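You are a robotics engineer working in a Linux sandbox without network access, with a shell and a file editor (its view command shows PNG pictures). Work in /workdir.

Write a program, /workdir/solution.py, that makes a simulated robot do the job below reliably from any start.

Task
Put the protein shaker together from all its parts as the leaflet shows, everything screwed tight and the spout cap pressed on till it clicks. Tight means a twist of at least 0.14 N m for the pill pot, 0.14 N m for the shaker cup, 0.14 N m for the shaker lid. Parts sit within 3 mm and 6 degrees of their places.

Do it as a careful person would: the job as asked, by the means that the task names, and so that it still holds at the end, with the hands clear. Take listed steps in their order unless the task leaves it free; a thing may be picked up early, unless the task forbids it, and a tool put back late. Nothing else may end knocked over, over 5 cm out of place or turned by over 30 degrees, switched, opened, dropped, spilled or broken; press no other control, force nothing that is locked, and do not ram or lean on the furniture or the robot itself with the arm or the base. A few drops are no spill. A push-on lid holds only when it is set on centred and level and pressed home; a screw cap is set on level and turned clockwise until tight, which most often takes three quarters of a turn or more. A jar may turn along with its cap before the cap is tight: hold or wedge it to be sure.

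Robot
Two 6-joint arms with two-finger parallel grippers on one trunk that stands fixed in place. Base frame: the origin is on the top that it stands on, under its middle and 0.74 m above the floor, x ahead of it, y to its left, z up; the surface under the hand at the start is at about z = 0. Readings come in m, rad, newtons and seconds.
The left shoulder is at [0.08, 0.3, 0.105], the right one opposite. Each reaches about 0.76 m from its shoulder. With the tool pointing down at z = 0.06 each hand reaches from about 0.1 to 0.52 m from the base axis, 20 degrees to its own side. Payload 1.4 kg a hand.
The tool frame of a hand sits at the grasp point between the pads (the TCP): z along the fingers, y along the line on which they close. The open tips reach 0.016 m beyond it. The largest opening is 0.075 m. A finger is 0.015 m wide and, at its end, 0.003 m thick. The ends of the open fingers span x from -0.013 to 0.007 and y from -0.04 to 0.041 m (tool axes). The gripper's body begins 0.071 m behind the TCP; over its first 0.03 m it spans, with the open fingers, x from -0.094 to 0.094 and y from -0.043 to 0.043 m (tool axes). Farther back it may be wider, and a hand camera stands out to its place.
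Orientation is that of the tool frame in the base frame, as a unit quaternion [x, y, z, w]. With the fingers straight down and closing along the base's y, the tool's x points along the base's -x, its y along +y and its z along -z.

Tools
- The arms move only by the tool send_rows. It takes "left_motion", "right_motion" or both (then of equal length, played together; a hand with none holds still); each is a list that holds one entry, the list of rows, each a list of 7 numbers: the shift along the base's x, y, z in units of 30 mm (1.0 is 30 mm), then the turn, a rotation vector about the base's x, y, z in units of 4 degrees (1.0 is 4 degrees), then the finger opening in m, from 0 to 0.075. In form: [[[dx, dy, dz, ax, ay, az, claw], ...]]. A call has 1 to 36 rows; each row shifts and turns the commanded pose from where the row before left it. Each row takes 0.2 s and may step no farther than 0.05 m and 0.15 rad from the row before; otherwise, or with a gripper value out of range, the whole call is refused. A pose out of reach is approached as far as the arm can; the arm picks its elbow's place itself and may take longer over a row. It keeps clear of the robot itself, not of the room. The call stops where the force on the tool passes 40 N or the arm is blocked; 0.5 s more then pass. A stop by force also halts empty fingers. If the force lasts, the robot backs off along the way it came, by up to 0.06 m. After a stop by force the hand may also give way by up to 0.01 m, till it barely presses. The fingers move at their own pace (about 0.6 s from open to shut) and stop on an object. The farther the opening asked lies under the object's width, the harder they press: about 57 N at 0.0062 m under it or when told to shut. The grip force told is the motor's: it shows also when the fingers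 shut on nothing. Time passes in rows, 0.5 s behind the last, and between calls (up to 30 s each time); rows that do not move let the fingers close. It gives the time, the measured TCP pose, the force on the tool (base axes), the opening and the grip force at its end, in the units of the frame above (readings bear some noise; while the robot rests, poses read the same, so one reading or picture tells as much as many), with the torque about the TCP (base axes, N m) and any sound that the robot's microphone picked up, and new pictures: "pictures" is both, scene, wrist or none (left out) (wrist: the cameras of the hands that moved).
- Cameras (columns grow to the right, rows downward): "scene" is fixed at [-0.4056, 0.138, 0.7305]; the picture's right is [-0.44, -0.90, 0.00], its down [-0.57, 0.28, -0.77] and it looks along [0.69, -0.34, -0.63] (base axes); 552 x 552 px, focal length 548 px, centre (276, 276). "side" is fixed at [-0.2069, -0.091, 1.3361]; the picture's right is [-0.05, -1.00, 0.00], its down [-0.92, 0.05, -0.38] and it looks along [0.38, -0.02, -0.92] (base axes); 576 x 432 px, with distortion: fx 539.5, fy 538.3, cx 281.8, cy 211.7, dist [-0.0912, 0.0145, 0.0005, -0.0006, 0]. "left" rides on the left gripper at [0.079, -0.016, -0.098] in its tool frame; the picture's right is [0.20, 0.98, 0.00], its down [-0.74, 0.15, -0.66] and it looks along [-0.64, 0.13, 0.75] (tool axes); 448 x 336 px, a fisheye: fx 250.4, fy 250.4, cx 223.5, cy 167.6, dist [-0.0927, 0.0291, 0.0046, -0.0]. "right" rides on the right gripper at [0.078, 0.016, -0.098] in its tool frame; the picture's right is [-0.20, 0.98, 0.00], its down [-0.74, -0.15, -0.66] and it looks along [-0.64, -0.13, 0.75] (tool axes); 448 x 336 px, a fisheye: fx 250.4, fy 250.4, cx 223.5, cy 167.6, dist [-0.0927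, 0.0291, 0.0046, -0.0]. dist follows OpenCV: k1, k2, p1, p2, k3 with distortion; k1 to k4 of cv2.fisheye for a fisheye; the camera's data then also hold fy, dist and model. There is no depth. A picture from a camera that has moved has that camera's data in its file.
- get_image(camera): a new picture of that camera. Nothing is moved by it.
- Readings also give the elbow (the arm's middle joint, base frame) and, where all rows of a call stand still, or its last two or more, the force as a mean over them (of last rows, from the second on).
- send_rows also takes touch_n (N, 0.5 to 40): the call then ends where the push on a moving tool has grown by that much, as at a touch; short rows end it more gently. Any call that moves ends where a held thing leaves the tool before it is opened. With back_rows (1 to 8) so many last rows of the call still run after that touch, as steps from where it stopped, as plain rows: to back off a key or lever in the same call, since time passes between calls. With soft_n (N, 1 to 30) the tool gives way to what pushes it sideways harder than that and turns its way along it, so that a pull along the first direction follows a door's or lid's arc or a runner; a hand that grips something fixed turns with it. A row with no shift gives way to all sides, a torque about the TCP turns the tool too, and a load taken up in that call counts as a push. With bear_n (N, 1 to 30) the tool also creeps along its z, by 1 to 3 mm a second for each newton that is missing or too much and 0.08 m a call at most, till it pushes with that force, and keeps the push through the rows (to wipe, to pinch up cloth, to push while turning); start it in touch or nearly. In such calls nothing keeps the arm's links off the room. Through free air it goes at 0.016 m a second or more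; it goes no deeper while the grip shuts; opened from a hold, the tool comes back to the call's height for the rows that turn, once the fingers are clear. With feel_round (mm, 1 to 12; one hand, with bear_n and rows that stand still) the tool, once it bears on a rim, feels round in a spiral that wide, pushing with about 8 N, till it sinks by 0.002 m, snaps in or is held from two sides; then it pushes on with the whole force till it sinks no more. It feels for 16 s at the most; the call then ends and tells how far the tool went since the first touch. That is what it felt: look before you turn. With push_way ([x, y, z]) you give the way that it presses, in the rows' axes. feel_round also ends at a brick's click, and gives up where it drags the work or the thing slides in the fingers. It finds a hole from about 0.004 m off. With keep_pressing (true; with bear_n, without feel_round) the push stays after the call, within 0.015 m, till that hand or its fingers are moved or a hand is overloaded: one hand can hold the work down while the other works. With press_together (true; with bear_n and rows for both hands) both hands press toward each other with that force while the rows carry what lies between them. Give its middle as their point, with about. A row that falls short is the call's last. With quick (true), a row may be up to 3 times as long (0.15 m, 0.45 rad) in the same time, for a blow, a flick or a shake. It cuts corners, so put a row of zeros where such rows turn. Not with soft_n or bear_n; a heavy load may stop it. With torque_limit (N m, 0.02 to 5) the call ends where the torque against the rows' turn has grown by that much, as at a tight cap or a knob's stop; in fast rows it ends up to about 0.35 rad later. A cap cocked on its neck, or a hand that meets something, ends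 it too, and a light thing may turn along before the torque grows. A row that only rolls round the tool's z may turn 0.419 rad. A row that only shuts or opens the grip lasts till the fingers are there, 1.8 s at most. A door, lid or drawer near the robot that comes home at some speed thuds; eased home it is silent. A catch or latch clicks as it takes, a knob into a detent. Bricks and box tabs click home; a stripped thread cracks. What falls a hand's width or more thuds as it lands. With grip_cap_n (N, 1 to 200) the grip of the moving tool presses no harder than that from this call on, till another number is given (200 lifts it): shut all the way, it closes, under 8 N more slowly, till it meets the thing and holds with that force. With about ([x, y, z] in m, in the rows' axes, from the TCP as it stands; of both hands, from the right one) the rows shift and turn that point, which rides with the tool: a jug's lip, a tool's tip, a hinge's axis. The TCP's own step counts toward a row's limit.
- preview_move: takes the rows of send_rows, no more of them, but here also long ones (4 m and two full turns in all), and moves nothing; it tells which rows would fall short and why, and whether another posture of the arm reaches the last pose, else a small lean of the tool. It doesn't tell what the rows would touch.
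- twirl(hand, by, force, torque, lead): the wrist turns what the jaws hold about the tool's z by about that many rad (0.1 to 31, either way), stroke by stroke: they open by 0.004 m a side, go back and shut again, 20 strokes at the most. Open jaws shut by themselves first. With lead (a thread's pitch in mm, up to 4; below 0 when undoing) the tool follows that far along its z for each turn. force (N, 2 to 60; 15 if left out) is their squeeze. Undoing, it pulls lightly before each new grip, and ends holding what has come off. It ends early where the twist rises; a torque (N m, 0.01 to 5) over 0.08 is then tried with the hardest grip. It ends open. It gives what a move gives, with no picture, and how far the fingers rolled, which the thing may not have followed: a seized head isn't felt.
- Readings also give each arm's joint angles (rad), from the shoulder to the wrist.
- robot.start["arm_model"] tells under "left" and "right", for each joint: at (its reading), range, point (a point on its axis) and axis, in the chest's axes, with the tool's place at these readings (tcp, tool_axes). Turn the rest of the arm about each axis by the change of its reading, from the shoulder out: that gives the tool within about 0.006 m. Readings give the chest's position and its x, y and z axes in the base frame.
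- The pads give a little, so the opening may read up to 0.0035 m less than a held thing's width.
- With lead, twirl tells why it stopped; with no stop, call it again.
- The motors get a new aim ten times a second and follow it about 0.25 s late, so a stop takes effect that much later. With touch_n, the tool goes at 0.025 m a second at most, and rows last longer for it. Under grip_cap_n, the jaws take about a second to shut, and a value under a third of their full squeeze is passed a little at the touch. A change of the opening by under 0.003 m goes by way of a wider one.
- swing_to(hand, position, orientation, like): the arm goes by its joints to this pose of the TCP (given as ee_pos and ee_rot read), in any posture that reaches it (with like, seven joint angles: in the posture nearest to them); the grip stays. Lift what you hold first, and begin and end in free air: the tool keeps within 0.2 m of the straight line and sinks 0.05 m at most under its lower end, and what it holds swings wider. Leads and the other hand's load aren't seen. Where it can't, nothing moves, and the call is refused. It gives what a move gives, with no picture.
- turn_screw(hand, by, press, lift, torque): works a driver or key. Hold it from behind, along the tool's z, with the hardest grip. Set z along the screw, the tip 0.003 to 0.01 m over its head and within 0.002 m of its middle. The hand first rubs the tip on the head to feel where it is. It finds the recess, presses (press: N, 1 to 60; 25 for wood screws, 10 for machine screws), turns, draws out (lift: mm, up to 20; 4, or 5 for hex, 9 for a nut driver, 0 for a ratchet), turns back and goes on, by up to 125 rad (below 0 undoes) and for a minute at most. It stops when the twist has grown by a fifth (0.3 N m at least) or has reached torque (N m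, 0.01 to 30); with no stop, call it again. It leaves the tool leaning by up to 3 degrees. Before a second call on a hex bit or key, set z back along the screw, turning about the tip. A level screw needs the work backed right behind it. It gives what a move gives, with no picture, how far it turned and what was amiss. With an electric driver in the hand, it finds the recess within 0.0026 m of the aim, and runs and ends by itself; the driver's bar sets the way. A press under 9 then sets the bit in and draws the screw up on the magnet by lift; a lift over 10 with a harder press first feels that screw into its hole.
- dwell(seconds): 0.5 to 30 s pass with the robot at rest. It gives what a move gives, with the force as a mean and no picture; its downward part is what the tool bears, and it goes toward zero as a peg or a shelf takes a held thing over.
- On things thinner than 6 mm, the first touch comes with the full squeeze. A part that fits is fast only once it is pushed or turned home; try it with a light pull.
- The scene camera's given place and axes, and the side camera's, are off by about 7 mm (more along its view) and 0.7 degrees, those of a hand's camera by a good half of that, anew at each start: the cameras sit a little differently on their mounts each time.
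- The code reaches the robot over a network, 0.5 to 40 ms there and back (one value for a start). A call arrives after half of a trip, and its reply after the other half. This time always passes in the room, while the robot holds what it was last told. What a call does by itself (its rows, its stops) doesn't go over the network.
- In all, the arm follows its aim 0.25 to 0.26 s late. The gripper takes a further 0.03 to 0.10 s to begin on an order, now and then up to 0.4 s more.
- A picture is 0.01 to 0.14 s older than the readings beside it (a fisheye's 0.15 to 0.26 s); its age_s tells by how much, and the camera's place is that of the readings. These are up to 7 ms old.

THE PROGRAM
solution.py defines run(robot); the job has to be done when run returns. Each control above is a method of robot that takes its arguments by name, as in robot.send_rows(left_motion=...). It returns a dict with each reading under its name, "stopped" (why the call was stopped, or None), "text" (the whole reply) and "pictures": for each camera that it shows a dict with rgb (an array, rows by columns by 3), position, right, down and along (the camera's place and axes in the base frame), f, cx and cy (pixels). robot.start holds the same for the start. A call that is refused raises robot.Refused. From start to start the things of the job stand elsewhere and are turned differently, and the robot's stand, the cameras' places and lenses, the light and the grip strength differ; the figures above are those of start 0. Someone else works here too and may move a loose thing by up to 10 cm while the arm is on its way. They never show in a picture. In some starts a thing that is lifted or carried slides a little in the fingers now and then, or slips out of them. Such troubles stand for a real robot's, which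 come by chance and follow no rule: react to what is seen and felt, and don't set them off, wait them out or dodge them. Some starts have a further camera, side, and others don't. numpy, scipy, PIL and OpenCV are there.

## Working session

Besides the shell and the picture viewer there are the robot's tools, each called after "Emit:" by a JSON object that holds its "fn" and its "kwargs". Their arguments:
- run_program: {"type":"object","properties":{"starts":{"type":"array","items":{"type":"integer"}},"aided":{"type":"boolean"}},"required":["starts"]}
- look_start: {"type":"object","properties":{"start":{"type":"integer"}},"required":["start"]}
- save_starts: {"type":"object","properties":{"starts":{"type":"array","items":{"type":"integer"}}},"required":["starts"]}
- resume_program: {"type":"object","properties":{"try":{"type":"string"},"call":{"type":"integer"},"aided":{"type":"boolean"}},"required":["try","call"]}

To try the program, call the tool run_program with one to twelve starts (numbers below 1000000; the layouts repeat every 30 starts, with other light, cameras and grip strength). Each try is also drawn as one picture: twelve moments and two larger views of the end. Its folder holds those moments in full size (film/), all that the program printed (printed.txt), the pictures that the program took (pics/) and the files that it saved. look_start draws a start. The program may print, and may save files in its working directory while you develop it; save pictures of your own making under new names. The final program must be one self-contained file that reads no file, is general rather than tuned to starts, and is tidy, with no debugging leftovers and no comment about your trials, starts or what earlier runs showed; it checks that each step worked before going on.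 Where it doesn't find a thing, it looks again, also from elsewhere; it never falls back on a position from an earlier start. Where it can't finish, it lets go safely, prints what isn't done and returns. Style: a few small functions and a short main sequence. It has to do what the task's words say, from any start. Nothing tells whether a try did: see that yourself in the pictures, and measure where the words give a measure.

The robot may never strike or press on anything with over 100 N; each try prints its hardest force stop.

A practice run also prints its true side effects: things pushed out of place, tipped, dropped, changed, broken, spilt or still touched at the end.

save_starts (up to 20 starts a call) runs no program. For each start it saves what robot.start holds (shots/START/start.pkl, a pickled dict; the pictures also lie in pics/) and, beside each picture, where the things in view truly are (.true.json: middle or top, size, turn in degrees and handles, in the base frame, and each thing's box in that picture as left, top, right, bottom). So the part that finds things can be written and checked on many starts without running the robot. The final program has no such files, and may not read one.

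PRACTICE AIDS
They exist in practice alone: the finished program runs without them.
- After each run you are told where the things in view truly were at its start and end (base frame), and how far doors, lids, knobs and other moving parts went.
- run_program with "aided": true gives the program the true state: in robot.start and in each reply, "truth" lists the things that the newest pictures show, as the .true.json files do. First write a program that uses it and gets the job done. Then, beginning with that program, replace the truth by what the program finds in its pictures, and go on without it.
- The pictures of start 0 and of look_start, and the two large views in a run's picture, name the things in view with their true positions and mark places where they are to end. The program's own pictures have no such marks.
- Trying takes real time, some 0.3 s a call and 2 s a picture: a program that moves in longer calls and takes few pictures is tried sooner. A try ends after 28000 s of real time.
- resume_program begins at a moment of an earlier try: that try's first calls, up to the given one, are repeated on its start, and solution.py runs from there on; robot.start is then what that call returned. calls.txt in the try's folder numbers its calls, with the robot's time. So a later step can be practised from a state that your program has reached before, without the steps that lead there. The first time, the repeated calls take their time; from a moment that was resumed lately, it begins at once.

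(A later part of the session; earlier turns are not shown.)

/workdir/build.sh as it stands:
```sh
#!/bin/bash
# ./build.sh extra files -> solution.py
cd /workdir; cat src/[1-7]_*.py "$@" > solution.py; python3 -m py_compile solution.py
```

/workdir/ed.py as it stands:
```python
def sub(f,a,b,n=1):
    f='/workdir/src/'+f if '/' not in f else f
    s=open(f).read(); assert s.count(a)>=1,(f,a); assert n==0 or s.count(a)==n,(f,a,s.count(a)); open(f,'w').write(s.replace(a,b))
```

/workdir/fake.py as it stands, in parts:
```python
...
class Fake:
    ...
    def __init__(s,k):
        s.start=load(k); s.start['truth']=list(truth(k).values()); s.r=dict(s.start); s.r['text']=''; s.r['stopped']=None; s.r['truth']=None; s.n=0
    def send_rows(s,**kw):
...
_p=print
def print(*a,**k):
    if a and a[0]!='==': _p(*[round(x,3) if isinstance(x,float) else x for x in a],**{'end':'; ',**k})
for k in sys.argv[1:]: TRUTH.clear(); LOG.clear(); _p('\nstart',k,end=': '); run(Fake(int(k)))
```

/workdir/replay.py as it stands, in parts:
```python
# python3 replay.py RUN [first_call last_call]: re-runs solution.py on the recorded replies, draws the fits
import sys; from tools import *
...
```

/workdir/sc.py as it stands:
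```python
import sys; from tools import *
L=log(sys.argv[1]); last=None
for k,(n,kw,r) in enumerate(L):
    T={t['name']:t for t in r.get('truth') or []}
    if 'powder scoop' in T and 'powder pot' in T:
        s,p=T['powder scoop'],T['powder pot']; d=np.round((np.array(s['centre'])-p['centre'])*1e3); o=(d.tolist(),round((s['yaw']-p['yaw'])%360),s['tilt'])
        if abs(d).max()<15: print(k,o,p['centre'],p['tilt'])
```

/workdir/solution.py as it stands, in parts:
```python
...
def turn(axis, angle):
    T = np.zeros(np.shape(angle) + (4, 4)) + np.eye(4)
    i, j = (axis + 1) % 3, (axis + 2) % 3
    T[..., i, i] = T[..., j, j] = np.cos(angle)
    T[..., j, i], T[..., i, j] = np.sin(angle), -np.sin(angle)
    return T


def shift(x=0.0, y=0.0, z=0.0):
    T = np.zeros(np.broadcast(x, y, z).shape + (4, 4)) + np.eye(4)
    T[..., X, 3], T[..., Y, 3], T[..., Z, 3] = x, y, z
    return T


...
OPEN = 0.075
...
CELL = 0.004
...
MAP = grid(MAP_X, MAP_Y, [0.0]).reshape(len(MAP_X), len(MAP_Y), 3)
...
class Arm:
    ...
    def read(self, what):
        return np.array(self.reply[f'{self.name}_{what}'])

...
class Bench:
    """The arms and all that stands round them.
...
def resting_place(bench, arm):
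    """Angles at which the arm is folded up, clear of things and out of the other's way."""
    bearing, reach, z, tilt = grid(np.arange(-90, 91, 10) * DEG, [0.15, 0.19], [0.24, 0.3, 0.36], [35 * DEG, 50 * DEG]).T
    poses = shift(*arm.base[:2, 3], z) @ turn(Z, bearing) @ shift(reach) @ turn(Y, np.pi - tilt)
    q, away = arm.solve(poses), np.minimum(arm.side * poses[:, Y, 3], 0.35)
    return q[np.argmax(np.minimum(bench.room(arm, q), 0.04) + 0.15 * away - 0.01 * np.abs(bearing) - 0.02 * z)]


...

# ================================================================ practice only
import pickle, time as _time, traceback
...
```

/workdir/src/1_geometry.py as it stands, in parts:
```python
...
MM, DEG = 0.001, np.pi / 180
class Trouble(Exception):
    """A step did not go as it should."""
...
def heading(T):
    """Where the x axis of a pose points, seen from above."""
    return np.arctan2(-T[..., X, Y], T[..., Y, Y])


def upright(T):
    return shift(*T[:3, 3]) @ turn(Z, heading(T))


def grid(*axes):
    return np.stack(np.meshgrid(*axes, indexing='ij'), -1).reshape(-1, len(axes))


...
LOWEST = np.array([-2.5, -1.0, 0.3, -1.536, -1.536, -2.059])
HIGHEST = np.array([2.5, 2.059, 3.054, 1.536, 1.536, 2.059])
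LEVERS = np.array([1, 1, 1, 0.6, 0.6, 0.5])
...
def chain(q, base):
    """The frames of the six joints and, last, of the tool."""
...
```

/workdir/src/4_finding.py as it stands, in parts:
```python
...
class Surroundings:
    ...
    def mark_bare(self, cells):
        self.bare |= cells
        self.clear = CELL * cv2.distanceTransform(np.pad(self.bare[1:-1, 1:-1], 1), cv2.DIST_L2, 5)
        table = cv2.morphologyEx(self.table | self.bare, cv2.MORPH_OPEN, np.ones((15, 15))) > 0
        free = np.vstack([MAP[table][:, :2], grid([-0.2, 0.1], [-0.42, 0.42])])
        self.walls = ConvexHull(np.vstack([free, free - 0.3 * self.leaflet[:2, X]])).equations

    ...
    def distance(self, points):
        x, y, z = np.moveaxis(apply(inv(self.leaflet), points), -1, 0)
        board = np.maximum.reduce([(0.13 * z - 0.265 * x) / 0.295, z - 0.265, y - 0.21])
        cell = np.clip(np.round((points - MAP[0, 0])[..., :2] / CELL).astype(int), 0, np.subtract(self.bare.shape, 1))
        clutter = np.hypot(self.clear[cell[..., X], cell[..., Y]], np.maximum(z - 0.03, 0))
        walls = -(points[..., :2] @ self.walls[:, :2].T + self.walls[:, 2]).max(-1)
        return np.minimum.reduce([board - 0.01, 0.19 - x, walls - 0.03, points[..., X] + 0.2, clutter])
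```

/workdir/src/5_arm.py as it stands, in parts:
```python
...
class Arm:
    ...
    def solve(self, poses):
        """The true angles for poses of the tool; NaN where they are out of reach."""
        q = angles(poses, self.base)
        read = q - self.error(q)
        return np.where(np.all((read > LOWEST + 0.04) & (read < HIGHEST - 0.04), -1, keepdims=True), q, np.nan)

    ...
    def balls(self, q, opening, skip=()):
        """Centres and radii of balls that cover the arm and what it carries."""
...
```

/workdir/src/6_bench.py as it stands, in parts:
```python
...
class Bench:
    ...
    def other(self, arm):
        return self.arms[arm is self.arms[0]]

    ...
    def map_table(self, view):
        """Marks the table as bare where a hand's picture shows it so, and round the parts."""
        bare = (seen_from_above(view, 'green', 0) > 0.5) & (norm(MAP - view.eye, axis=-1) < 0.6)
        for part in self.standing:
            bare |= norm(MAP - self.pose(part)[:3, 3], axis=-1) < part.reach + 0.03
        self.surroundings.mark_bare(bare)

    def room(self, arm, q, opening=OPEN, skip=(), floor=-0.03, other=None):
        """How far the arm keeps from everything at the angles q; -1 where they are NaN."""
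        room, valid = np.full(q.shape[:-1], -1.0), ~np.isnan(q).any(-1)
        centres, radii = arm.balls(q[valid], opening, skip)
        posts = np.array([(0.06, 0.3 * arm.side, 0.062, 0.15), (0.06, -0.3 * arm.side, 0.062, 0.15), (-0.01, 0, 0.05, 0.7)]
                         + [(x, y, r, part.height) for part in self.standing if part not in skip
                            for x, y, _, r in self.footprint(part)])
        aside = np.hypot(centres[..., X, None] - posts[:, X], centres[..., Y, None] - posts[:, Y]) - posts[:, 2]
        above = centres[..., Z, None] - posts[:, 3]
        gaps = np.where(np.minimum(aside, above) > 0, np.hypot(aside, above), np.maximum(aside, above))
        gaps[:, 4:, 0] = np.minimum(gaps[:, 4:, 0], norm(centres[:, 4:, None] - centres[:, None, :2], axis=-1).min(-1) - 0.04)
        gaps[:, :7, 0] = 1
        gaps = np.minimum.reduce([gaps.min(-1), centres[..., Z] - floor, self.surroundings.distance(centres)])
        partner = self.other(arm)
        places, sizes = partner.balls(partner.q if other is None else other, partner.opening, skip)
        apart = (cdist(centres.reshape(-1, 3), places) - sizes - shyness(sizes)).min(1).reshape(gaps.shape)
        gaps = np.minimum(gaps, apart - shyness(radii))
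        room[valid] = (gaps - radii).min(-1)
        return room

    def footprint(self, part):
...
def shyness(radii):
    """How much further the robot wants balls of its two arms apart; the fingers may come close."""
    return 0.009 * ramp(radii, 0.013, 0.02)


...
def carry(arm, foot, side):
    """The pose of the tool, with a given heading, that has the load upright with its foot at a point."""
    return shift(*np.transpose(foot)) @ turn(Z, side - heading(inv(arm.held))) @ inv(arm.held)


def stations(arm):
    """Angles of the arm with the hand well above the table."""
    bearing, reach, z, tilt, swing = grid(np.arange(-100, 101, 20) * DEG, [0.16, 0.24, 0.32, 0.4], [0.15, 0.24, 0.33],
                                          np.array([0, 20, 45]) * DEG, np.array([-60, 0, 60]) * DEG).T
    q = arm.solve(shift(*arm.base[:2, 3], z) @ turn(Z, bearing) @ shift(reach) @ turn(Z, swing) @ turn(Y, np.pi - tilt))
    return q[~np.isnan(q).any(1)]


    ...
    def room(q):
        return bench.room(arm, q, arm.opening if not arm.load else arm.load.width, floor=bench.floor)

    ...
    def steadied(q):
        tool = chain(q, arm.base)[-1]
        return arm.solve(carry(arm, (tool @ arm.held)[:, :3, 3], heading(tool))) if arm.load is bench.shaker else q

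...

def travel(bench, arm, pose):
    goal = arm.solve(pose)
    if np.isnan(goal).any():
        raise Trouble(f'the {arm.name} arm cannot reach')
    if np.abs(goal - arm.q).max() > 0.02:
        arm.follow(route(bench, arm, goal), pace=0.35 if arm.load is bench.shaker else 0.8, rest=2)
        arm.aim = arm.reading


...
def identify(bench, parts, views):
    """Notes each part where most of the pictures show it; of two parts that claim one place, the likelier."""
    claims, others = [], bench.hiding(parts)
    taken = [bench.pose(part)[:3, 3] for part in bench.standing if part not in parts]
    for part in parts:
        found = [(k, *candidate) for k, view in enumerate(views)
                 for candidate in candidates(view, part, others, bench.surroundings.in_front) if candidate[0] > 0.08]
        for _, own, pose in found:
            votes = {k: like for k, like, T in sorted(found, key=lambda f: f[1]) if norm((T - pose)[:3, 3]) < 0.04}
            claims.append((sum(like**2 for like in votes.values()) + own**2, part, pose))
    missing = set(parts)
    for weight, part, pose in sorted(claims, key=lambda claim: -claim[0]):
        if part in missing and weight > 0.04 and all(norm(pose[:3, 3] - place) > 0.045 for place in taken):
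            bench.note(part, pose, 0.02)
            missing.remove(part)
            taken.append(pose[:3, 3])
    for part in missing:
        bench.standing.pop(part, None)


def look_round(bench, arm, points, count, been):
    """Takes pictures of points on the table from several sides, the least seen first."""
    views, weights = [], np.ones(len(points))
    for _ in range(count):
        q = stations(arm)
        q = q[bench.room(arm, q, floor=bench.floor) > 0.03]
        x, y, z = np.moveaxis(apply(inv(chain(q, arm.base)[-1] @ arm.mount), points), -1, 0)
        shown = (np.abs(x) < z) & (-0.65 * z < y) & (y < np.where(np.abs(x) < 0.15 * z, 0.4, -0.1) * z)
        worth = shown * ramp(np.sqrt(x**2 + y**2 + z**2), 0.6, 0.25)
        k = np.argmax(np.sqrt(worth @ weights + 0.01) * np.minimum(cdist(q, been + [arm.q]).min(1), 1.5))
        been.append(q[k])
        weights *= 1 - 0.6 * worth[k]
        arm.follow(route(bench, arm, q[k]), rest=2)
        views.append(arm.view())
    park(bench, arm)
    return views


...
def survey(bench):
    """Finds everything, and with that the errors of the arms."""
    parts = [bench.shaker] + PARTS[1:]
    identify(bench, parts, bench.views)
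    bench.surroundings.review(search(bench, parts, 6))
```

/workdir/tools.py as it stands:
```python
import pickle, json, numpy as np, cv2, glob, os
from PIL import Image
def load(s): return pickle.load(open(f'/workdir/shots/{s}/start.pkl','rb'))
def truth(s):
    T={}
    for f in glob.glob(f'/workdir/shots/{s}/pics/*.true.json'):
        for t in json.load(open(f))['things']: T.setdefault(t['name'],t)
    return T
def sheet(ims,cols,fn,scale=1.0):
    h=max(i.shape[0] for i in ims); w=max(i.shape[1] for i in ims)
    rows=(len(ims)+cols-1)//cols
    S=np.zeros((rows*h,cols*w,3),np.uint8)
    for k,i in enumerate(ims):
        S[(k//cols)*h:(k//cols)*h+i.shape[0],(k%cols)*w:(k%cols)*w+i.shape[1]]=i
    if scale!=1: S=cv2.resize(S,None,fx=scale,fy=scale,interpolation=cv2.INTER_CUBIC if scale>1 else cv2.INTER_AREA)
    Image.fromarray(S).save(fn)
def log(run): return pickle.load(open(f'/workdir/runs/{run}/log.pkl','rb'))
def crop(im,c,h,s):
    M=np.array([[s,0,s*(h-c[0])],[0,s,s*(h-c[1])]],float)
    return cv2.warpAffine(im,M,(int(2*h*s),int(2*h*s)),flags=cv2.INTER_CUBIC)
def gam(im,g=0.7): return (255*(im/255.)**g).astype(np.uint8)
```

```bash
cd /workdir
cat > dbg.py <<'E'
_route=route
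def route(bench,arm,goal):
    try: return _route(bench,arm,goal)
    except Trouble:
        for n,q in (('from',arm.q),('to',goal)):
            c,r=arm.balls(q,arm.opening); T=chain(q,arm.base)[-1]; p=bench.other(arm); pc,pr=p.balls(p.q,p.opening)
            d=bench.surroundings.distance(c)-r; g=(cdist(c,pc)-pr-shyness(pr))-(r+shyness(r))[:,None]
            _p('\n  ',n,T[:3,3]*1e3,'hd',round(heading(T)/DEG),'tilt',round(np.arccos(-T[2,2])/DEG),'room',bench.room(arm,q[None],arm.opening,floor=bench.floor)*1e3,'surr',round(d.min()*1e3),d.argmin(),c[d.argmin()]*1e3,'other',round(g.min()*1e3),np.unravel_index(g.argmin(),g.shape))
        raise
E
sed -i 's/^for k in sys.argv/exec(open("dbg.py").read())\nfor k in sys.argv/' fake.py; sed -i 's/^off_seat=.*/off_seat=lambda bench,arm,eye:(arm.pose@arm.held)[:3,3]-seat_of(bench,arm.load)\ncheck_seated=lambda *a:None\nsight_load=lambda *a,**k:None/; s/^sight=.*/sight=lambda bench,view,part,pose,spread,others=():Sighting(pose,1,0,None)/' fake.py
cat > dry.sh <<'E'
#!/bin/bash
cd /workdir; A=(); B=(); i=0; for s in "$@"; do if (( i++ % 2 )); then B+=($s); else A+=($s); fi; done
(OMP_NUM_THREADS=1 python3 fake.py "${A[@]}" > /tmp/a.txt 2>&1 & OMP_NUM_THREADS=1 python3 fake.py "${B[@]}" > /tmp/b.txt 2>&1; wait); cat /tmp/a.txt /tmp/b.txt | grep -v '^ *File\|^$\|^ *[~^]\+$\|^    [a-z]' | sed 's/Traceback (most recent call last)://'
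E
chmod +x dry.sh; ./dry.sh 1 16 6 7 19 22 24 25 26 | cut -c1-250
```

```text
start 1: 
   from [207.7 274.  300. ] hd -10 tilt 50 room [5.2] surr 5 4 [-130.5  329.8  329.1] other 449 (np.int64(4), np.int64(4))
   to [222.  149.3  95. ] hd 4 tilt 0 room [37.7] surr 44 12 [302.5 187.  178. ] other 346 (np.int64(21), np.int64(1))

Trouble: no free way for the left arm
; calls 3 cpu 2; 
start 6: scoop r0 20; pill pot r0 20; aloft 0.013 [-63.1 -83.1] [ 300. -120.   95.] hold 0.025 -70.255 -0.174; site 0.265 [270.  30.]; divider l0 20; cup r40 6; stroke 0.025 [122.5  32.5] hold 0.009 -22.134; carry loop l30 19; mixing grid l32 19; 
   from [266.9  33.1 291.4] hd -45 tilt 32 room [35.8] surr 115 0 [ 76.2 277.2 185.1] other 280 (np.int64(28), np.int64(36))
   to [ 84.7 -57.6  80. ] hd -176 tilt 40 room [22.4] surr 114 0 [ 73.4 248.7 178.2] other 135 (np.int64(11), np.int64(20))

Trouble: no free way for the left arm
; calls 144 cpu 9; 
start 19: scoop r0 20; pill pot r15 18; aloft 0.027 [76.4 56.4] [240.  30. 110.] hold 0.011 -26.31 0.0; 
   from [174.9 396.4 300. ] hd 40 tilt 50 room [40.1] surr 40 31 [154.3 430.7 293.4] other 208 (np.int64(21), np.int64(14))
   to [177.3  61.  140. ] hd -26 tilt 90 room [8.] surr 31 3 [ 77.  409.7 334.5] other 28 (np.int64(24), np.int64(39))

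Trouble: no free way for the left arm
; calls 34 cpu 4; 
start 24: scoop r0 20; pill pot r0 20; aloft 0.013 [-53.1 -73.1] [ 300. -120.   95.] hold 0.029 -60.255 -0.174; site 0.224 [180.  60.]; divider r0 20; cup r40 6; stroke 0.034 [136.6 116.6] hold 0.009 -33.444; 
   from [200.9 351.3 240. ] hd 20 tilt 35 room [44.7] surr 45 4 [-100.3  246.   348. ] other 182 (np.int64(29), np.int64(44))
   to [122.5  97.9  69. ] hd -33 tilt 65 room [-6.2] surr 30 3 [103.6 429.  318.1] other 41 (np.int64(26), np.int64(38))

Trouble: no free way for the left arm
; calls 98 cpu 9; 
start 26: scoop r0 20; pill pot r15 18; aloft 0.033 [125.2 -24.8] [ 210. -120.  110.] hold 0.023 -70.346 0.0; 
   from [249.9 300.  240. ] hd 0 tilt 35 room [50.5] surr 51 36 [225.  349.5 289.6] other 271 (np.int64(29), np.int64(14))
   to [186.5 -54.1 140. ] hd -70 tilt 90 room [8.] surr 34 3 [ 41.5 339.8 361.6] other 28 (np.int64(24), np.int64(39))

Trouble: no free way for the left arm
; calls 34 cpu 4; 
start 16: 
   from [249.9 300.  300. ] hd 0 tilt 35 room [28.4] surr 28 36 [225.  349.5 349.6] other 428 (np.int64(4), np.int64(4))
   to [560.1 113.2  83.7] hd 11 tilt 30 room [1.6] surr 2 0 [132.3 268.8 159.9] other 405 (np.int64(21), np.int64(36))

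Trouble: no free way for the left arm
; calls 3 cpu 5; 
start 7: scoop r0 20; pill pot r0 20; aloft 0.013 [-39.1 -59.1] [210. -30.  95.] hold 0.024 -45.556 -0.174; 
   from [200.9 351.3 240. ] hd 20 tilt 35 room [44.7] surr 45 4 [-100.3  246.   348. ] other 195 (np.int64(21), np.int64(21))
   to [161.1  19.8 125. ] hd -46 tilt 80 room [14.2] surr 44 3 [ 62.2 432.5 320.8] other 26 (np.int64(12), np.int64(21))

Trouble: no free way for the left arm
; calls 35 cpu 4; 
start 22: scoop r0 20; pill pot r0 20; aloft 0.029 [108.4 -41.6] [180. -60.  95.] hold 0.008 -91.565 0.0; 
   from [209.9 300.  240. ] hd 0 tilt 35 room [19.4] surr 19 37 [227.8 342.5 333. ] other 184 (np.int64(29), np.int64(11))
   to [181.9  10.  125. ] hd -92 tilt 90 room [-7.] surr 21 3 [ 10.1 344.4 354.9] other 28 (np.int64(24), np.int64(39))

Trouble: no free way for the left arm
; calls 35 cpu 4; 
start 25: scoop l0 20; pill pot l0 20; aloft 0.028 [57. 37.] [210.  60.  95.] hold 0.008 47.38 0.0; 
   from [ 200.9 -351.3  240. ] hd -20 tilt 35 room [44.7] surr 45 4 [-100.3 -246.   348. ] other 224 (np.int64(21), np.int64(21))
   to [162.6   8.5 125. ] hd 47 tilt 90 room [-7.] surr 152 21 [ 72.2 -63.2  33. ] other 28 (np.int64(31), np.int64(39))

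Trouble: no free way for the right arm
; calls 34 cpu 4; 
```

```bash
cd /workdir && cat > t.py <<'E'
from tools import *
exec(open('solution.py').read().split('# ======')[0])
np.set_printoptions(precision=3,suppress=True,linewidth=200)
class R: pass
ims=[]
for s in range(30):
    S=load(s); R.start=S; b=Bench(R); t=truth(s).get('leaflet'); b.done=5
    o=''
    if t: 
        D = inv(shift(*t['centre'][:2]) @ turn(Z, np.radians(t['yaw'] + 90)) @ shift(-0.0965)) @ b.surroundings.leaflet
        if abs(D[:2,3]).max()>0.02 or abs(heading(D))>0.06: print(s,(D[:2,3]*1e3).round(), np.degrees(heading(D)).round())
    d=b.surroundings.distance(MAP+[0,0,0.2]); im=np.dstack([(d>0)*150,b.surroundings.table*150,(d>0.04)*150]).astype(np.uint8)[::-1,::-1].copy()
    for a in b.arms:
        q=resting_place(b,a); c,r=a.balls(q,OPEN)
        for p,rr in zip(c,r): cv2.circle(im,(int((0.75-p[1])/CELL),int((0.85-p[0])/CELL)),int(rr/CELL),(255,255,0),1)
    cv2.putText(im,f'{s} {b.room(b.arms[0],resting_place(b,b.arms[0])[None])[0]*1e3:.0f}',(5,25),0,0.9,(255,255,255),2)
    ims.append(np.pad(im,((2,2),(2,2),(0,0)),constant_values=120))
sheet(ims,5,'v/a.png',0.6)
E
python3 t.py
```

```text
11 [-13.   5.] 4.0
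13 [ 8. -4.] 4.0
25 [  3. 675.] -0.0
```

View /workdir/v/a.png

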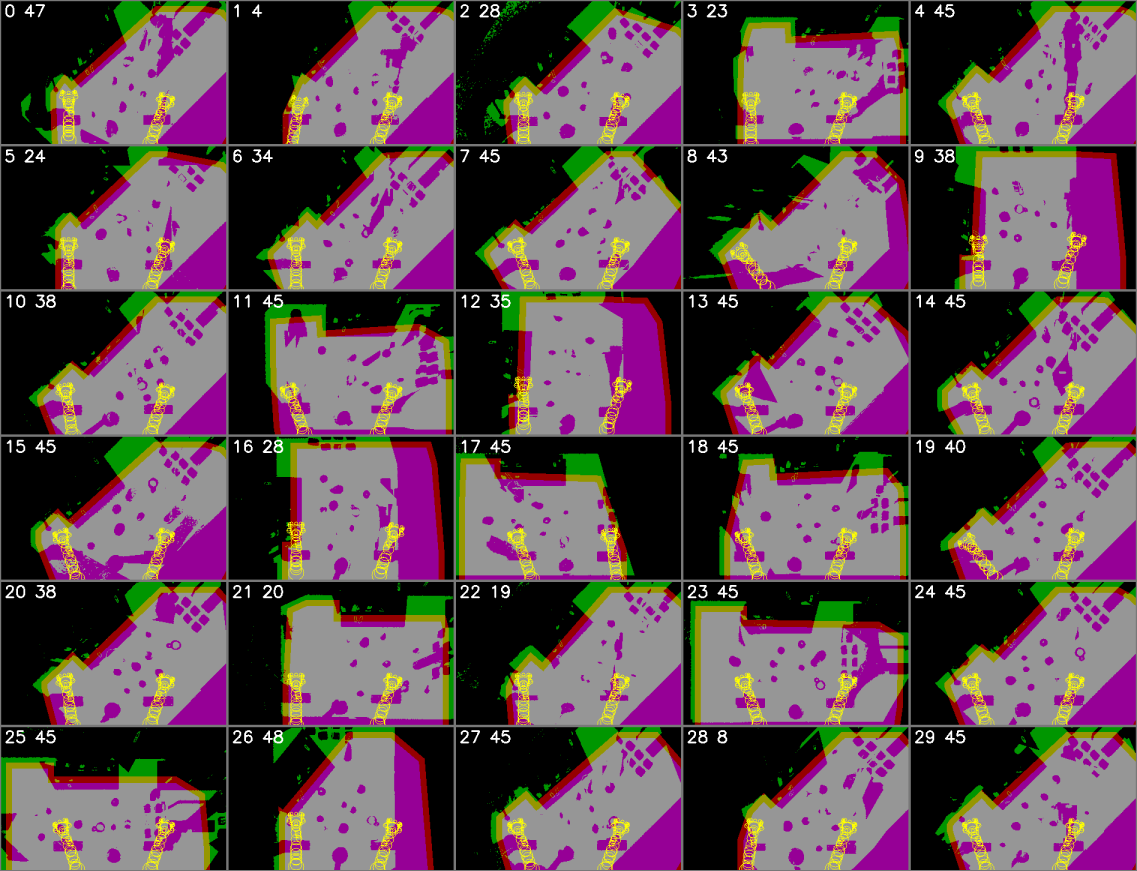

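```bash
cd /workdir && python3 - <<'E'
from ed import sub
s=open('src/6_bench.py').read()
a=s.index('def route('); b=s.index('def travel(')
s=s[:a]+'''def steadied(bench, arm, q):
    """Angles near the given ones that keep the shaker upright, if that is what the arm carries."""
    if arm.load is not bench.shaker:
        return np.where(np.all((q > LOWEST + 0.12) & (q < HIGHEST - 0.12), -1, keepdims=True), q, np.nan)
    tool = chain(q, arm.base)[-1]
    return arm.solve(carry(arm, (tool @ arm.held)[:, :3, 3], heading(tool)))


def cheapest_way(nodes, toll, tolls):
    """The legs that lead from the first node to the second. Tolls are worked out only for legs that seem to pay."""
    cost = cdist(nodes * LEVERS, nodes * LEVERS) + 0.1
    for (a, b), factor in tolls.items():
        cost[a, b] *= factor
    for _ in range(400):
        total, before = dijkstra(cost, indices=1, return_predecessors=True)
        if np.isinf(total[0]):
            break
        way = [0]
        while way[-1] != 1:
            way.append(before[way[-1]])
        legs = list(zip(way, way[1:]))
        if set(legs) <= set(tolls):
            return legs
        for a, b in set(legs) - set(tolls):
            tolls[a, b] = tolls[b, a] = toll(nodes[a], nodes[b])
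            cost[a, b] = cost[b, a] = cost[a, b] * tolls[a, b]


def route(bench, arm, goal):
    """Closely spaced angles from where the arm is to the goal, on a short way that keeps clear."""
    def room(q):
        return bench.room(arm, q, arm.load.width if arm.load else arm.opening, floor=bench.floor)

    def walk(a, b):
        q = np.linspace(a, b, int(np.abs(a - b).max() / 0.06) + 2)
        return steadied(bench, arm, q) if arm.load is bench.shaker else q

    def toll(a, b):
        gap = room(walk(a, b))
        gone = np.linspace(0, norm((a - b) * LEVERS), len(gap))
        least = np.minimum(0.012, np.minimum(gap[0] + 0.02 * gone, gap[-1] + 0.02 * gone[::-1]) - 0.003)
        return np.inf if (gap < least).any() else 1 + 4 * np.exp(-gap / 0.02).mean()

    ends, chance, tolls = np.array([arm.q, goal]), np.random.default_rng(0), {}
    raised = arm.solve(shift(z=np.array([0.04, 0.08, 0.12]))[:, None] @ chain(ends, arm.base)[-1]).reshape(-1, 6)
    free = steadied(bench, arm, stations(arm))
    free = free[np.argsort(cdist(free, ends).sum(1))]
    free = free[room(free) > 0.025]
    nodes = np.vstack([ends, raised[room(raised) > 0], free[:20], free[20::12]])
    for _ in range(6):
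        legs = cheapest_way(nodes, toll, tolls)
        if legs:
            return np.vstack([walk(nodes[a], nodes[b]) for a, b in legs])
        share = np.clip(chance.uniform(-0.6, 1.6, (400, 1)), 0, 1)
        more = ends[0] + share * (ends[1] - ends[0]) + chance.normal(size=(400, 6)) * chance.uniform(0.05, 0.5, (400, 1))
        more = steadied(bench, arm, more)
        nodes = np.vstack([nodes, more[room(more) > 0.012][:40]])
    raise Trouble(f'no free way for the {arm.name} arm')


'''+s[b:]
open('src/6_bench.py','w').write(s)
sub('4_finding.py','grid([-0.2, 0.1], [-0.42, 0.42])','grid([-0.2, 0.3], [-0.42, 0.42])')
sub('6_bench.py','''    for part in missing:
        bench.standing.pop(part, None)
''','')
E
./build.sh src/dev.py; sed -i "s/s.start=load(k);/s.start=load(k); s.start['pictures'].pop('side') if os.environ.get('NOSIDE') else 0;/" fake.py; NOSIDE=1 ./dry.sh $(seq 0 29) | grep -v 'spout cap .* calls' | cut -c1-250; grep -ho 'cpu [0-9]*' /tmp/a.txt /tmp/b.txt | tr '\n' ' '
```

```text
start 2: scoop r0 20; pill pot r15 18; aloft 0.033 [120. -30.] [270. -90. 110.] hold 0.021 -71.699 0.0; 
   from [209.9 300.  240. ] hd 0 tilt 35 room [24.5] surr 25 36 [185.  349.5 289.6] other 261 (np.int64(29), np.int64(14))
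   to [248.  -23.5 140. ] hd -72 tilt 90 room [8.] surr 21 3 [ 33.9 326.7 363.2] other 28 (np.int64(24), np.int64(39))

Trouble: no free way for the left arm
; calls 34 cpu 8; 
start 4: scoop r15 18; pill pot r0 20; aloft 0.013 [-53.1 -73.1] [ 300. -120.   95.] hold 0.029 -60.255 -0.174; site 0.239 [210.   0.]; divider l0 20; cup r30 7; stroke 0.041 [118.4  58.4] hold 0.009 -93.443; carry loop r30 19; mixing grid l32 19; li
   from [226.   66.9  97. ] hd -103 tilt 65 room [18.9] surr 19 21 [241.5 209.4  61.8] other 342 (np.int64(24), np.int64(0))
   to [180.3 -95.5  69. ] hd -6 tilt 34 room [23.3] surr 112 0 [ 67.9 246.4 177.7] other 85 (np.int64(11), np.int64(21))

Trouble: no free way for the left arm
; calls 177 cpu 17; 
start 6: scoop r0 20; pill pot r0 20; aloft 0.013 [-63.1 -83.1] [ 300. -120.   95.] hold 0.025 -70.255 -0.174; 
   from [209.9 300.  240. ] hd 0 tilt 35 room [24.5] surr 25 36 [185.  349.5 289.6] other 250 (np.int64(28), np.int64(21))
   to [276.4 -54.3 125. ] hd -70 tilt 80 room [14.2] surr 45 3 [ 53.9 302.5 368.2] other 26 (np.int64(12), np.int64(21))

Trouble: no free way for the left arm
; calls 35 cpu 10; 
start 8: scoop r0 20; pill pot r15 18; aloft 0.033 [125.2 -24.8] [ 210. -120.  110.] hold 0.019 -90.346 0.0; 
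   from [209.9 300.  240. ] hd 0 tilt 35 room [24.5] surr 25 36 [185.  349.5 289.6] other 273 (np.int64(29), np.int64(14))
   to [210.4 -50.  140. ] hd -90 tilt 90 room [8.] surr 44 3 [ 52.6 304.  368. ] other 28 (np.int64(24), np.int64(39))

Trouble: no free way for the left arm
; calls 35 cpu 11; 
start 10: scoop r15 18; pill pot r0 20; aloft 0.013 [-53.1 -73.1] [ 300. -120.   95.] hold 0.029 -60.255 -0.174; 
   from [209.9 300.  240. ] hd 0 tilt 35 room [24.5] surr 25 36 [185.  349.5 289.6] other 248 (np.int64(29), np.int64(21))
   to [265.4 -59.4 125. ] hd -60 tilt 80 room [14.2] surr 39 3 [ 50.6 309.1 367.4] other 26 (np.int64(12), np.int64(21))

Trouble: no free way for the left arm
; calls 35 cpu 10; 
start 12: scoop r0 20; pill pot r15 15; aloft 0.033 [120. -30.] [270. -90. 110.] hold 0.023 -71.699 0.0; site 0.273 [180. -30.]; divider r0 20; relocate cup False; relocate cup False; relocate lid False; relocate carry loop False; 
Trouble: no way to bring the cup to the shaker
; calls 66 cpu 21; 
start 14: scoop r0 11; relocate scoop True; scoop l0 20; pill pot r15 18; aloft 0.037 [112.1  72.1] [270. -30. 110.] hold 0.023 -87.529 0.0; 
   from [209.9 300.  240. ] hd 0 tilt 35 room [24.5] surr 25 36 [185.  349.5 289.6] other 195 (np.int64(29), np.int64(14))
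   to [267.   39.9 140. ] hd -88 tilt 90 room [8.] surr 28 21 [244.1 153.1  48. ] other 28 (np.int64(24), np.int64(39))

Trouble: no free way for the left arm
; calls 46 cpu 12; 
start 18: scoop r0 20; pill pot l0 20; aloft 0.02 [88. 28.] [300. 150.  95.] hold 0.029 61.928 -0.174; 
Trouble: the left arm cannot reach
; calls 34 cpu 4; 
start 20: scoop r0 20; pill pot r0 20; aloft 0.027 [-24.1 -44.1] [210. -30.  95.] hold 0.008 -35.556 0.0; 
   from [207.7 326.  240. ] hd 10 tilt 35 room [38.] surr 38 4 [-107.   272.7  348. ] other 194 (np.int64(29), np.int64(21))
   to [153.1  10.7 125. ] hd -36 tilt 90 room [-7.] surr 71 3 [ 65.2 342.5 361.7] other 28 (np.int64(24), np.int64(39))

Trouble: no free way for the left arm
; calls 35 cpu 7; 
start 22: scoop r0 20; pill pot r0 20; aloft 0.027 [-31.9 -51.9] [240. -60.  95.] hold 0.008 -43.435 0.0; 
   from [209.9 300.  240. ] hd 0 tilt 35 room [12.9] surr 13 37 [227.8 342.5 333. ] other 189 (np.int64(29), np.int64(21))
   to [189.2 -11.9 125. ] hd -43 tilt 90 room [-7.] surr 9 3 [ 54.2 339.4 362.5] other 28 (np.int64(24), np.int64(39))

Trouble: no free way for the left arm
; calls 35 cpu 4; 
start 24: scoop r0 20; pill pot r0 20; aloft 0.013 [-53.1 -73.1] [ 300. -120.   95.] hold 0.029 -60.255 -0.174; 
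   from [209.9 300.  240. ] hd 0 tilt 35 room [24.5] surr 25 36 [185.  349.5 289.6] other 248 (np.int64(29), np.int64(21))
   to [265.4 -59.4 125. ] hd -60 tilt 80 room [14.2] surr 39 3 [ 50.6 309.1 367.4] other 26 (np.int64(12), np.int64(21))

Trouble: no free way for the left arm
; calls 35 cpu 10; 
start 26: scoop r0 20; pill pot r15 18; aloft 0.031 [115. -25.] [ 240. -120.  110.] hold 0.022 -66.801 0.0; 
   from [209.9 300.  240. ] hd 0 tilt 35 room [24.5] surr 25 36 [185.  349.5 289.6] other 281 (np.int64(29), np.int64(14))
   to [212.4 -55.7 140. ] hd -67 tilt 90 room [8.] surr 22 3 [ 44.8 325.7 364.7] other 28 (np.int64(24), np.int64(39))

Trouble: no free way for the left arm
; calls 34 cpu 11; 
start 28: relocate scoop False; relocate scoop False; relocate lid False; relocate mixing grid False; 
Trouble: no way to bring the scoop to the shaker
; calls 3 cpu 8; 
start 3: scoop r0 20; pill pot r0 19; aloft 0.014 [ 32. -88.] [ 300. -150.   95.] hold 0.024 -41.928 -0.174; 
   from [209.9 300.  240. ] hd 0 tilt 35 room [24.5] surr 25 36 [185.  349.5 289.6] other 297 (np.int64(29), np.int64(21))
   to [ 248.1 -103.3  125. ] hd -42 tilt 80 room [14.2] surr 73 0 [ 64.7 275.4 185.2] other 23 (np.int64(13), np.int64(21))

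Trouble: no free way for the left arm
; calls 35 cpu 11; 
start 5: scoop r0 20; pill pot r0 20; aloft 0.013 [-53.1 -73.1] [ 300. -120.   95.] hold 0.029 -60.255 -0.174; 
   from [209.9 300.  240. ] hd 0 tilt 35 room [24.5] surr 25 36 [185.  349.5 289.6] other 248 (np.int64(29), np.int64(21))
   to [265.4 -59.4 125. ] hd -60 tilt 80 room [14.2] surr 39 3 [ 50.6 309.1 367.4] other 26 (np.int64(12), np.int64(21))

Trouble: no free way for the left arm
; calls 35 cpu 10; 
start 9: relocate scoop False; relocate scoop False; relocate cup False; relocate pill pot False; 
Trouble: no way to bring the scoop to the shaker
; calls 3 cpu 7; 
start 13: scoop r0 20; pill pot r0 20; aloft 0.027 [-24.1 -44.1] [210. -30.  95.] hold 0.008 -35.556 0.0; 
   from [200.9 351.3 240. ] hd 20 tilt 35 room [44.7] surr 45 4 [-100.3  246.   348. ] other 203 (np.int64(21), np.int64(21))
   to [153.1  10.7 125. ] hd -36 tilt 90 room [-7.] surr 83 3 [ 65.2 342.5 361.7] other 28 (np.int64(24), np.int64(39))

Trouble: no free way for the left arm
; calls 34 cpu 6; 
start 15: scoop r15 18; pill pot r15 18; aloft 0.033 [123.8 -26.2] [270. -60. 110.] hold 0.023 -79.744 0.0; 
   from [209.9 300.  240. ] hd 0 tilt 35 room [24.5] surr 25 36 [185.  349.5 289.6] other 230 (np.int64(28), np.int64(14))
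   to [257.5   8.9 140. ] hd -80 tilt 90 room [8.] surr 25 3 [ 25.8 322.7 362.4] other 28 (np.int64(24), np.int64(39))

Trouble: no free way for the left arm
; calls 34 cpu 10; 
start 17: scoop l0 20; pill pot l0 20; aloft 0.013 [73.1 53.1] [300. 120.  95.] hold 0.021 60.255 -0.174; site 0.208 [300. -60.]; divider l45 28; relocate divider True; divider r0 20; cup l40 6; stroke 0.019 [ -51.3 -111.3] hold 0.009 5.01; 
   from [ 209.9 -300.   240. ] hd 0 tilt 35 room [24.5] surr 25 29 [ 185.  -349.5  289.6] other 165 (np.int64(35), np.int64(44))
   to [231.4 -66.   69. ] hd 5 tilt 65 room [-6.2] surr 18 3 [  50.5 -330.1  364.3] other 41 (np.int64(33), np.int64(38))

Trouble: no free way for the right arm
; calls 108 cpu 13; 
start 19: scoop r0 20; pill pot r15 18; aloft 0.033 [120. -30.] [270. -90. 110.] hold 0.021 -71.699 0.0; 
   from [209.9 300.  240. ] hd 0 tilt 35 room [24.5] surr 25 36 [185.  349.5 289.6] other 261 (np.int64(29), np.int64(14))
   to [248.  -23.5 140. ] hd -72 tilt 90 room [8.] surr 21 3 [ 33.9 326.7 363.2] other 28 (np.int64(24), np.int64(39))

Trouble: no free way for the left arm
; calls 34 cpu 9; 
start 21: scoop r0 20; pill pot r0 20; aloft 0.014 [ 45.6 -74.4] [ 270. -120.   95.] hold 0.025 -43.435 -0.174; 
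   from [209.9 300.  240. ] hd 0 tilt 35 room [24.5] surr 25 36 [185.  349.5 289.6] other 282 (np.int64(29), np.int64(21))
   to [219.3 -72.  125. ] hd -43 tilt 80 room [14.2] surr 25 21 [113.8   3.1  54.2] other 26 (np.int64(14), np.int64(21))

Trouble: no free way for the left arm
; calls 35 cpu 10; 
start 25: scoop l0 20; pill pot l0 20; aloft 0.028 [57. 37.] [210.  60.  95.] hold 0.008 47.38 0.0; 
   from [ 200.9 -351.3  240. ] hd -20 tilt 35 room [44.7] surr 45 4 [-100.3 -246.   348. ] other 224 (np.int64(21), np.int64(21))
   to [162.6   8.5 125. ] hd 47 tilt 90 room [-7.] surr 152 21 [ 72.2 -63.2  33. ] other 28 (np.int64(31), np.int64(39))

Trouble: no free way for the right arm
; calls 34 cpu 6; 
start 27: scoop r15 18; shaker r0 19; relocate shaker True; pill pot r0 20; aloft 0.014 [ 45.6 -74.4] [ 270. -120.   95.] hold 0.029 -43.435 -0.174; 
   from [209.9 300.  240. ] hd 0 tilt 35 room [24.5] surr 25 36 [185.  349.5 289.6] other 282 (np.int64(29), np.int64(21))
   to [219.3 -72.  125. ] hd -43 tilt 80 room [14.2] surr 46 3 [ 55.4 302.4 368.3] other 26 (np.int64(14), np.int64(21))

Trouble: no free way for the left arm
; calls 45 cpu 12; 
start 29: relocate scoop False; relocate scoop False; relocate pill pot False; relocate cup False; 
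Trouble: no way to bring the scoop to the shaker
; calls 3 cpu 7; 
cpu 10 cpu 8 cpu 17 cpu 10 cpu 11 cpu 10 cpu 21 cpu 12 cpu 14 cpu 4 cpu 7 cpu 4 cpu 10 cpu 11 cpu 8 cpu 9 cpu 11 cpu 10 cpu 9 cpu 7 cpu 10 cpu 6 cpu 10 cpu 13 cpu 9 cpu 10 cpu 12 cpu 6 cpu 12 cpu 7 
```

```bash
cd /workdir && python3 - <<'E'
from ed import sub
s=open('src/6_bench.py').read()
a=s.index('def steadied('); b=s.index('def travel(')
s=s[:a]+'''class Pathfinder:
    """Finds ways for an arm that keep clear of everything. The shaker, with loose things in it, stays upright."""

    MARGIN = 0.012

    def __init__(self, bench, arm):
        self.bench, self.arm = bench, arm

    def gaps(self, q):
        arm = self.arm
        return self.bench.gaps(arm, q, arm.load.width if arm.load else arm.opening, floor=self.bench.floor)

    def steadied(self, q):
        if self.arm.load is not self.bench.shaker:
            return q
        tool = chain(q, self.arm.base)[-1]
        return self.arm.solve(carry(self.arm, (tool @ self.arm.held)[:, :3, 3], heading(tool)))

    def walk(self, a, b):
        return self.steadied(np.linspace(a, b, int(np.abs(a - b).max() / 0.06) + 2))

    def survey(self, a, b):
        """The angles along a leg, the gaps there, and the least gaps allowed so soon after its start."""
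        q = self.walk(a, b)
        gaps, gone = self.gaps(q), np.linspace(0, norm((a - b) * LEVERS), len(q))[:, None]
        return q, gaps, np.minimum(self.MARGIN, gaps[0] + 0.02 * gone), np.minimum(self.MARGIN, gaps[-1] + 0.02 * gone[::-1])

    def toll(self, a, b):
        _, gaps, leaving, arriving = self.survey(a, b)
        blocked = gaps.min() < -0.5 or (gaps < np.minimum(leaving, arriving) - 0.003).any()
        return np.inf if blocked else 1 + 4 * np.exp(-gaps.min(1) / 0.02).mean()

    def cheapest(self, nodes):
        """The best way from the first node to the second. Tolls are worked out only for legs that seem to pay."""
        cost, known = cdist(nodes * LEVERS, nodes * LEVERS) + 0.1, set()
        while True:
            total, before = dijkstra(cost, indices=1, return_predecessors=True)
            if np.isinf(total[0]):
                return None
            way = [0]
            while way[-1] != 1:
                way.append(before[way[-1]])
            legs = list(zip(way, way[1:]))
            if known.issuperset(legs):
                return np.vstack([self.walk(nodes[a], nodes[b]) for a, b in legs])
            for a, b in set(legs) - known:
                cost[a, b] = cost[b, a] = cost[a, b] * self.toll(nodes[a], nodes[b])
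                known |= {(a, b), (b, a)}

    def explore(self, ends):
        """Grows a tree of ways from each end at random till they meet, and gives the nodes that join them."""
        chance, trees = np.random.default_rng(0), [[[end]] for end in ends]
        for k in range(2500):
            aim = ends[k % 2] + chance.normal(size=6) * chance.uniform(0.1, 1.2)
            aim, met = self.steadied(np.clip(aim, LOWEST + 0.12, HIGHEST - 0.12)[None])[0], []
            for tree in (trees[k % 2], trees[1 - k % 2]) if not np.isnan(aim).any() else ():
                way = tree[np.argmin(norm((np.array([way[-1] for way in tree]) - aim) * LEVERS, axis=1))]
                q, gaps, leaving, _ = self.survey(way[-1], aim)
                free = np.cumprod((gaps >= leaving).all(1)).sum()
                if free < 2:
                    break
                aim = q[free - 1]
                tree.append(way + [aim])
                met += tree[-1][1:]
                if free == len(q) and tree is not trees[k % 2]:
                    return np.array(met)
        raise Trouble(f'no free way for the {self.arm.name} arm')

    def route(self, goal):
        """Closely spaced angles from where the arm is to the goal."""
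        arm = self.arm
        ends = np.array([arm.q, goal])
        raised = arm.solve(shift(z=np.array([0.04, 0.08, 0.12]))[:, None] @ chain(ends, arm.base)[-1]).reshape(-1, 6)
        free = self.steadied(stations(arm))
        free = free[np.argsort(cdist(free, ends).sum(1))]
        free = free[self.gaps(free).min(1) > 0.025]
        nodes = np.vstack([ends, raised[self.gaps(raised).min(1) > 0], free[:20], free[20::12]])
        way = self.cheapest(nodes)
        way = self.cheapest(np.vstack([nodes, self.explore(ends)])) if way is None else way
        if way is None:
            raise Trouble(f'no free way for the {arm.name} arm')
        return way


'''+s[b:]
open('src/6_bench.py','w').write(s)
sub('6_bench.py','route(bench, arm, goal), pace','Pathfinder(bench, arm).route(goal), pace')
sub('6_bench.py','route(bench, arm, q[k])','Pathfinder(bench, arm).route(q[k])')
sub('6_bench.py','''    def room(self, arm, q, opening=OPEN, skip=(), floor=-0.03, other=None):
        """How far the arm keeps from everything at the angles q; -1 where they are NaN."""
        room, valid = np.full(q.shape[:-1], -1.0), ~np.isnan(q).any(-1)
''','''    def room(self, *args, **options):
        return self.gaps(*args, **options).min(-1)

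    def gaps(self, arm, q, opening=OPEN, skip=(), floor=-0.03, other=None):
        """How far each ball of the arm keeps from everything at the angles q; -1 where they are NaN."""
        valid = ~np.isnan(q).any(-1)
''')
sub('6_bench.py','''        room[valid] = (gaps - radii).min(-1)
        return room
''','''        every = np.full(valid.shape + radii.shape, -1.0)
        every[valid] = gaps - radii
        return every
''')
sub('6_bench.py','''    identify(bench, parts, bench.views)
''','''    identify(bench, parts, bench.views)
    for arm in bench.arms:
        bench.map_table(*look_round(bench, arm, grid([0.05, 0.15], arm.side * np.array([0.48, 0.56]), [0.0]), 1, []))
''')
open('dbg.py','w').write(open('dbg.py').read().replace('_route=route','_route=Pathfinder.route').replace('def route(bench,arm,goal):','def route(s,goal):\n    bench,arm=s.bench,s.arm').replace('_route(bench,arm,goal)','_route(s,goal)')+'Pathfinder.route=route\n')
E
./build.sh src/dev.py; ./dry.sh $(seq 0 29) | grep -v 'spout cap .* calls' | cut -c1-250; grep -ho 'cpu [0-9]*' /tmp/a.txt /tmp/b.txt | tr '\n' ' '; NOSIDE=1 ./dry.sh $(seq 0 29) | grep -v 'spout cap .* calls' | grep '^start\|Trouble' | cut -c1-60 | tr '\n' ' '
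```

```text
NameError: name 'route' is not defined. Did you mean: 'round'?

NameError: name 'route' is not defined. Did you mean: 'round'?
```

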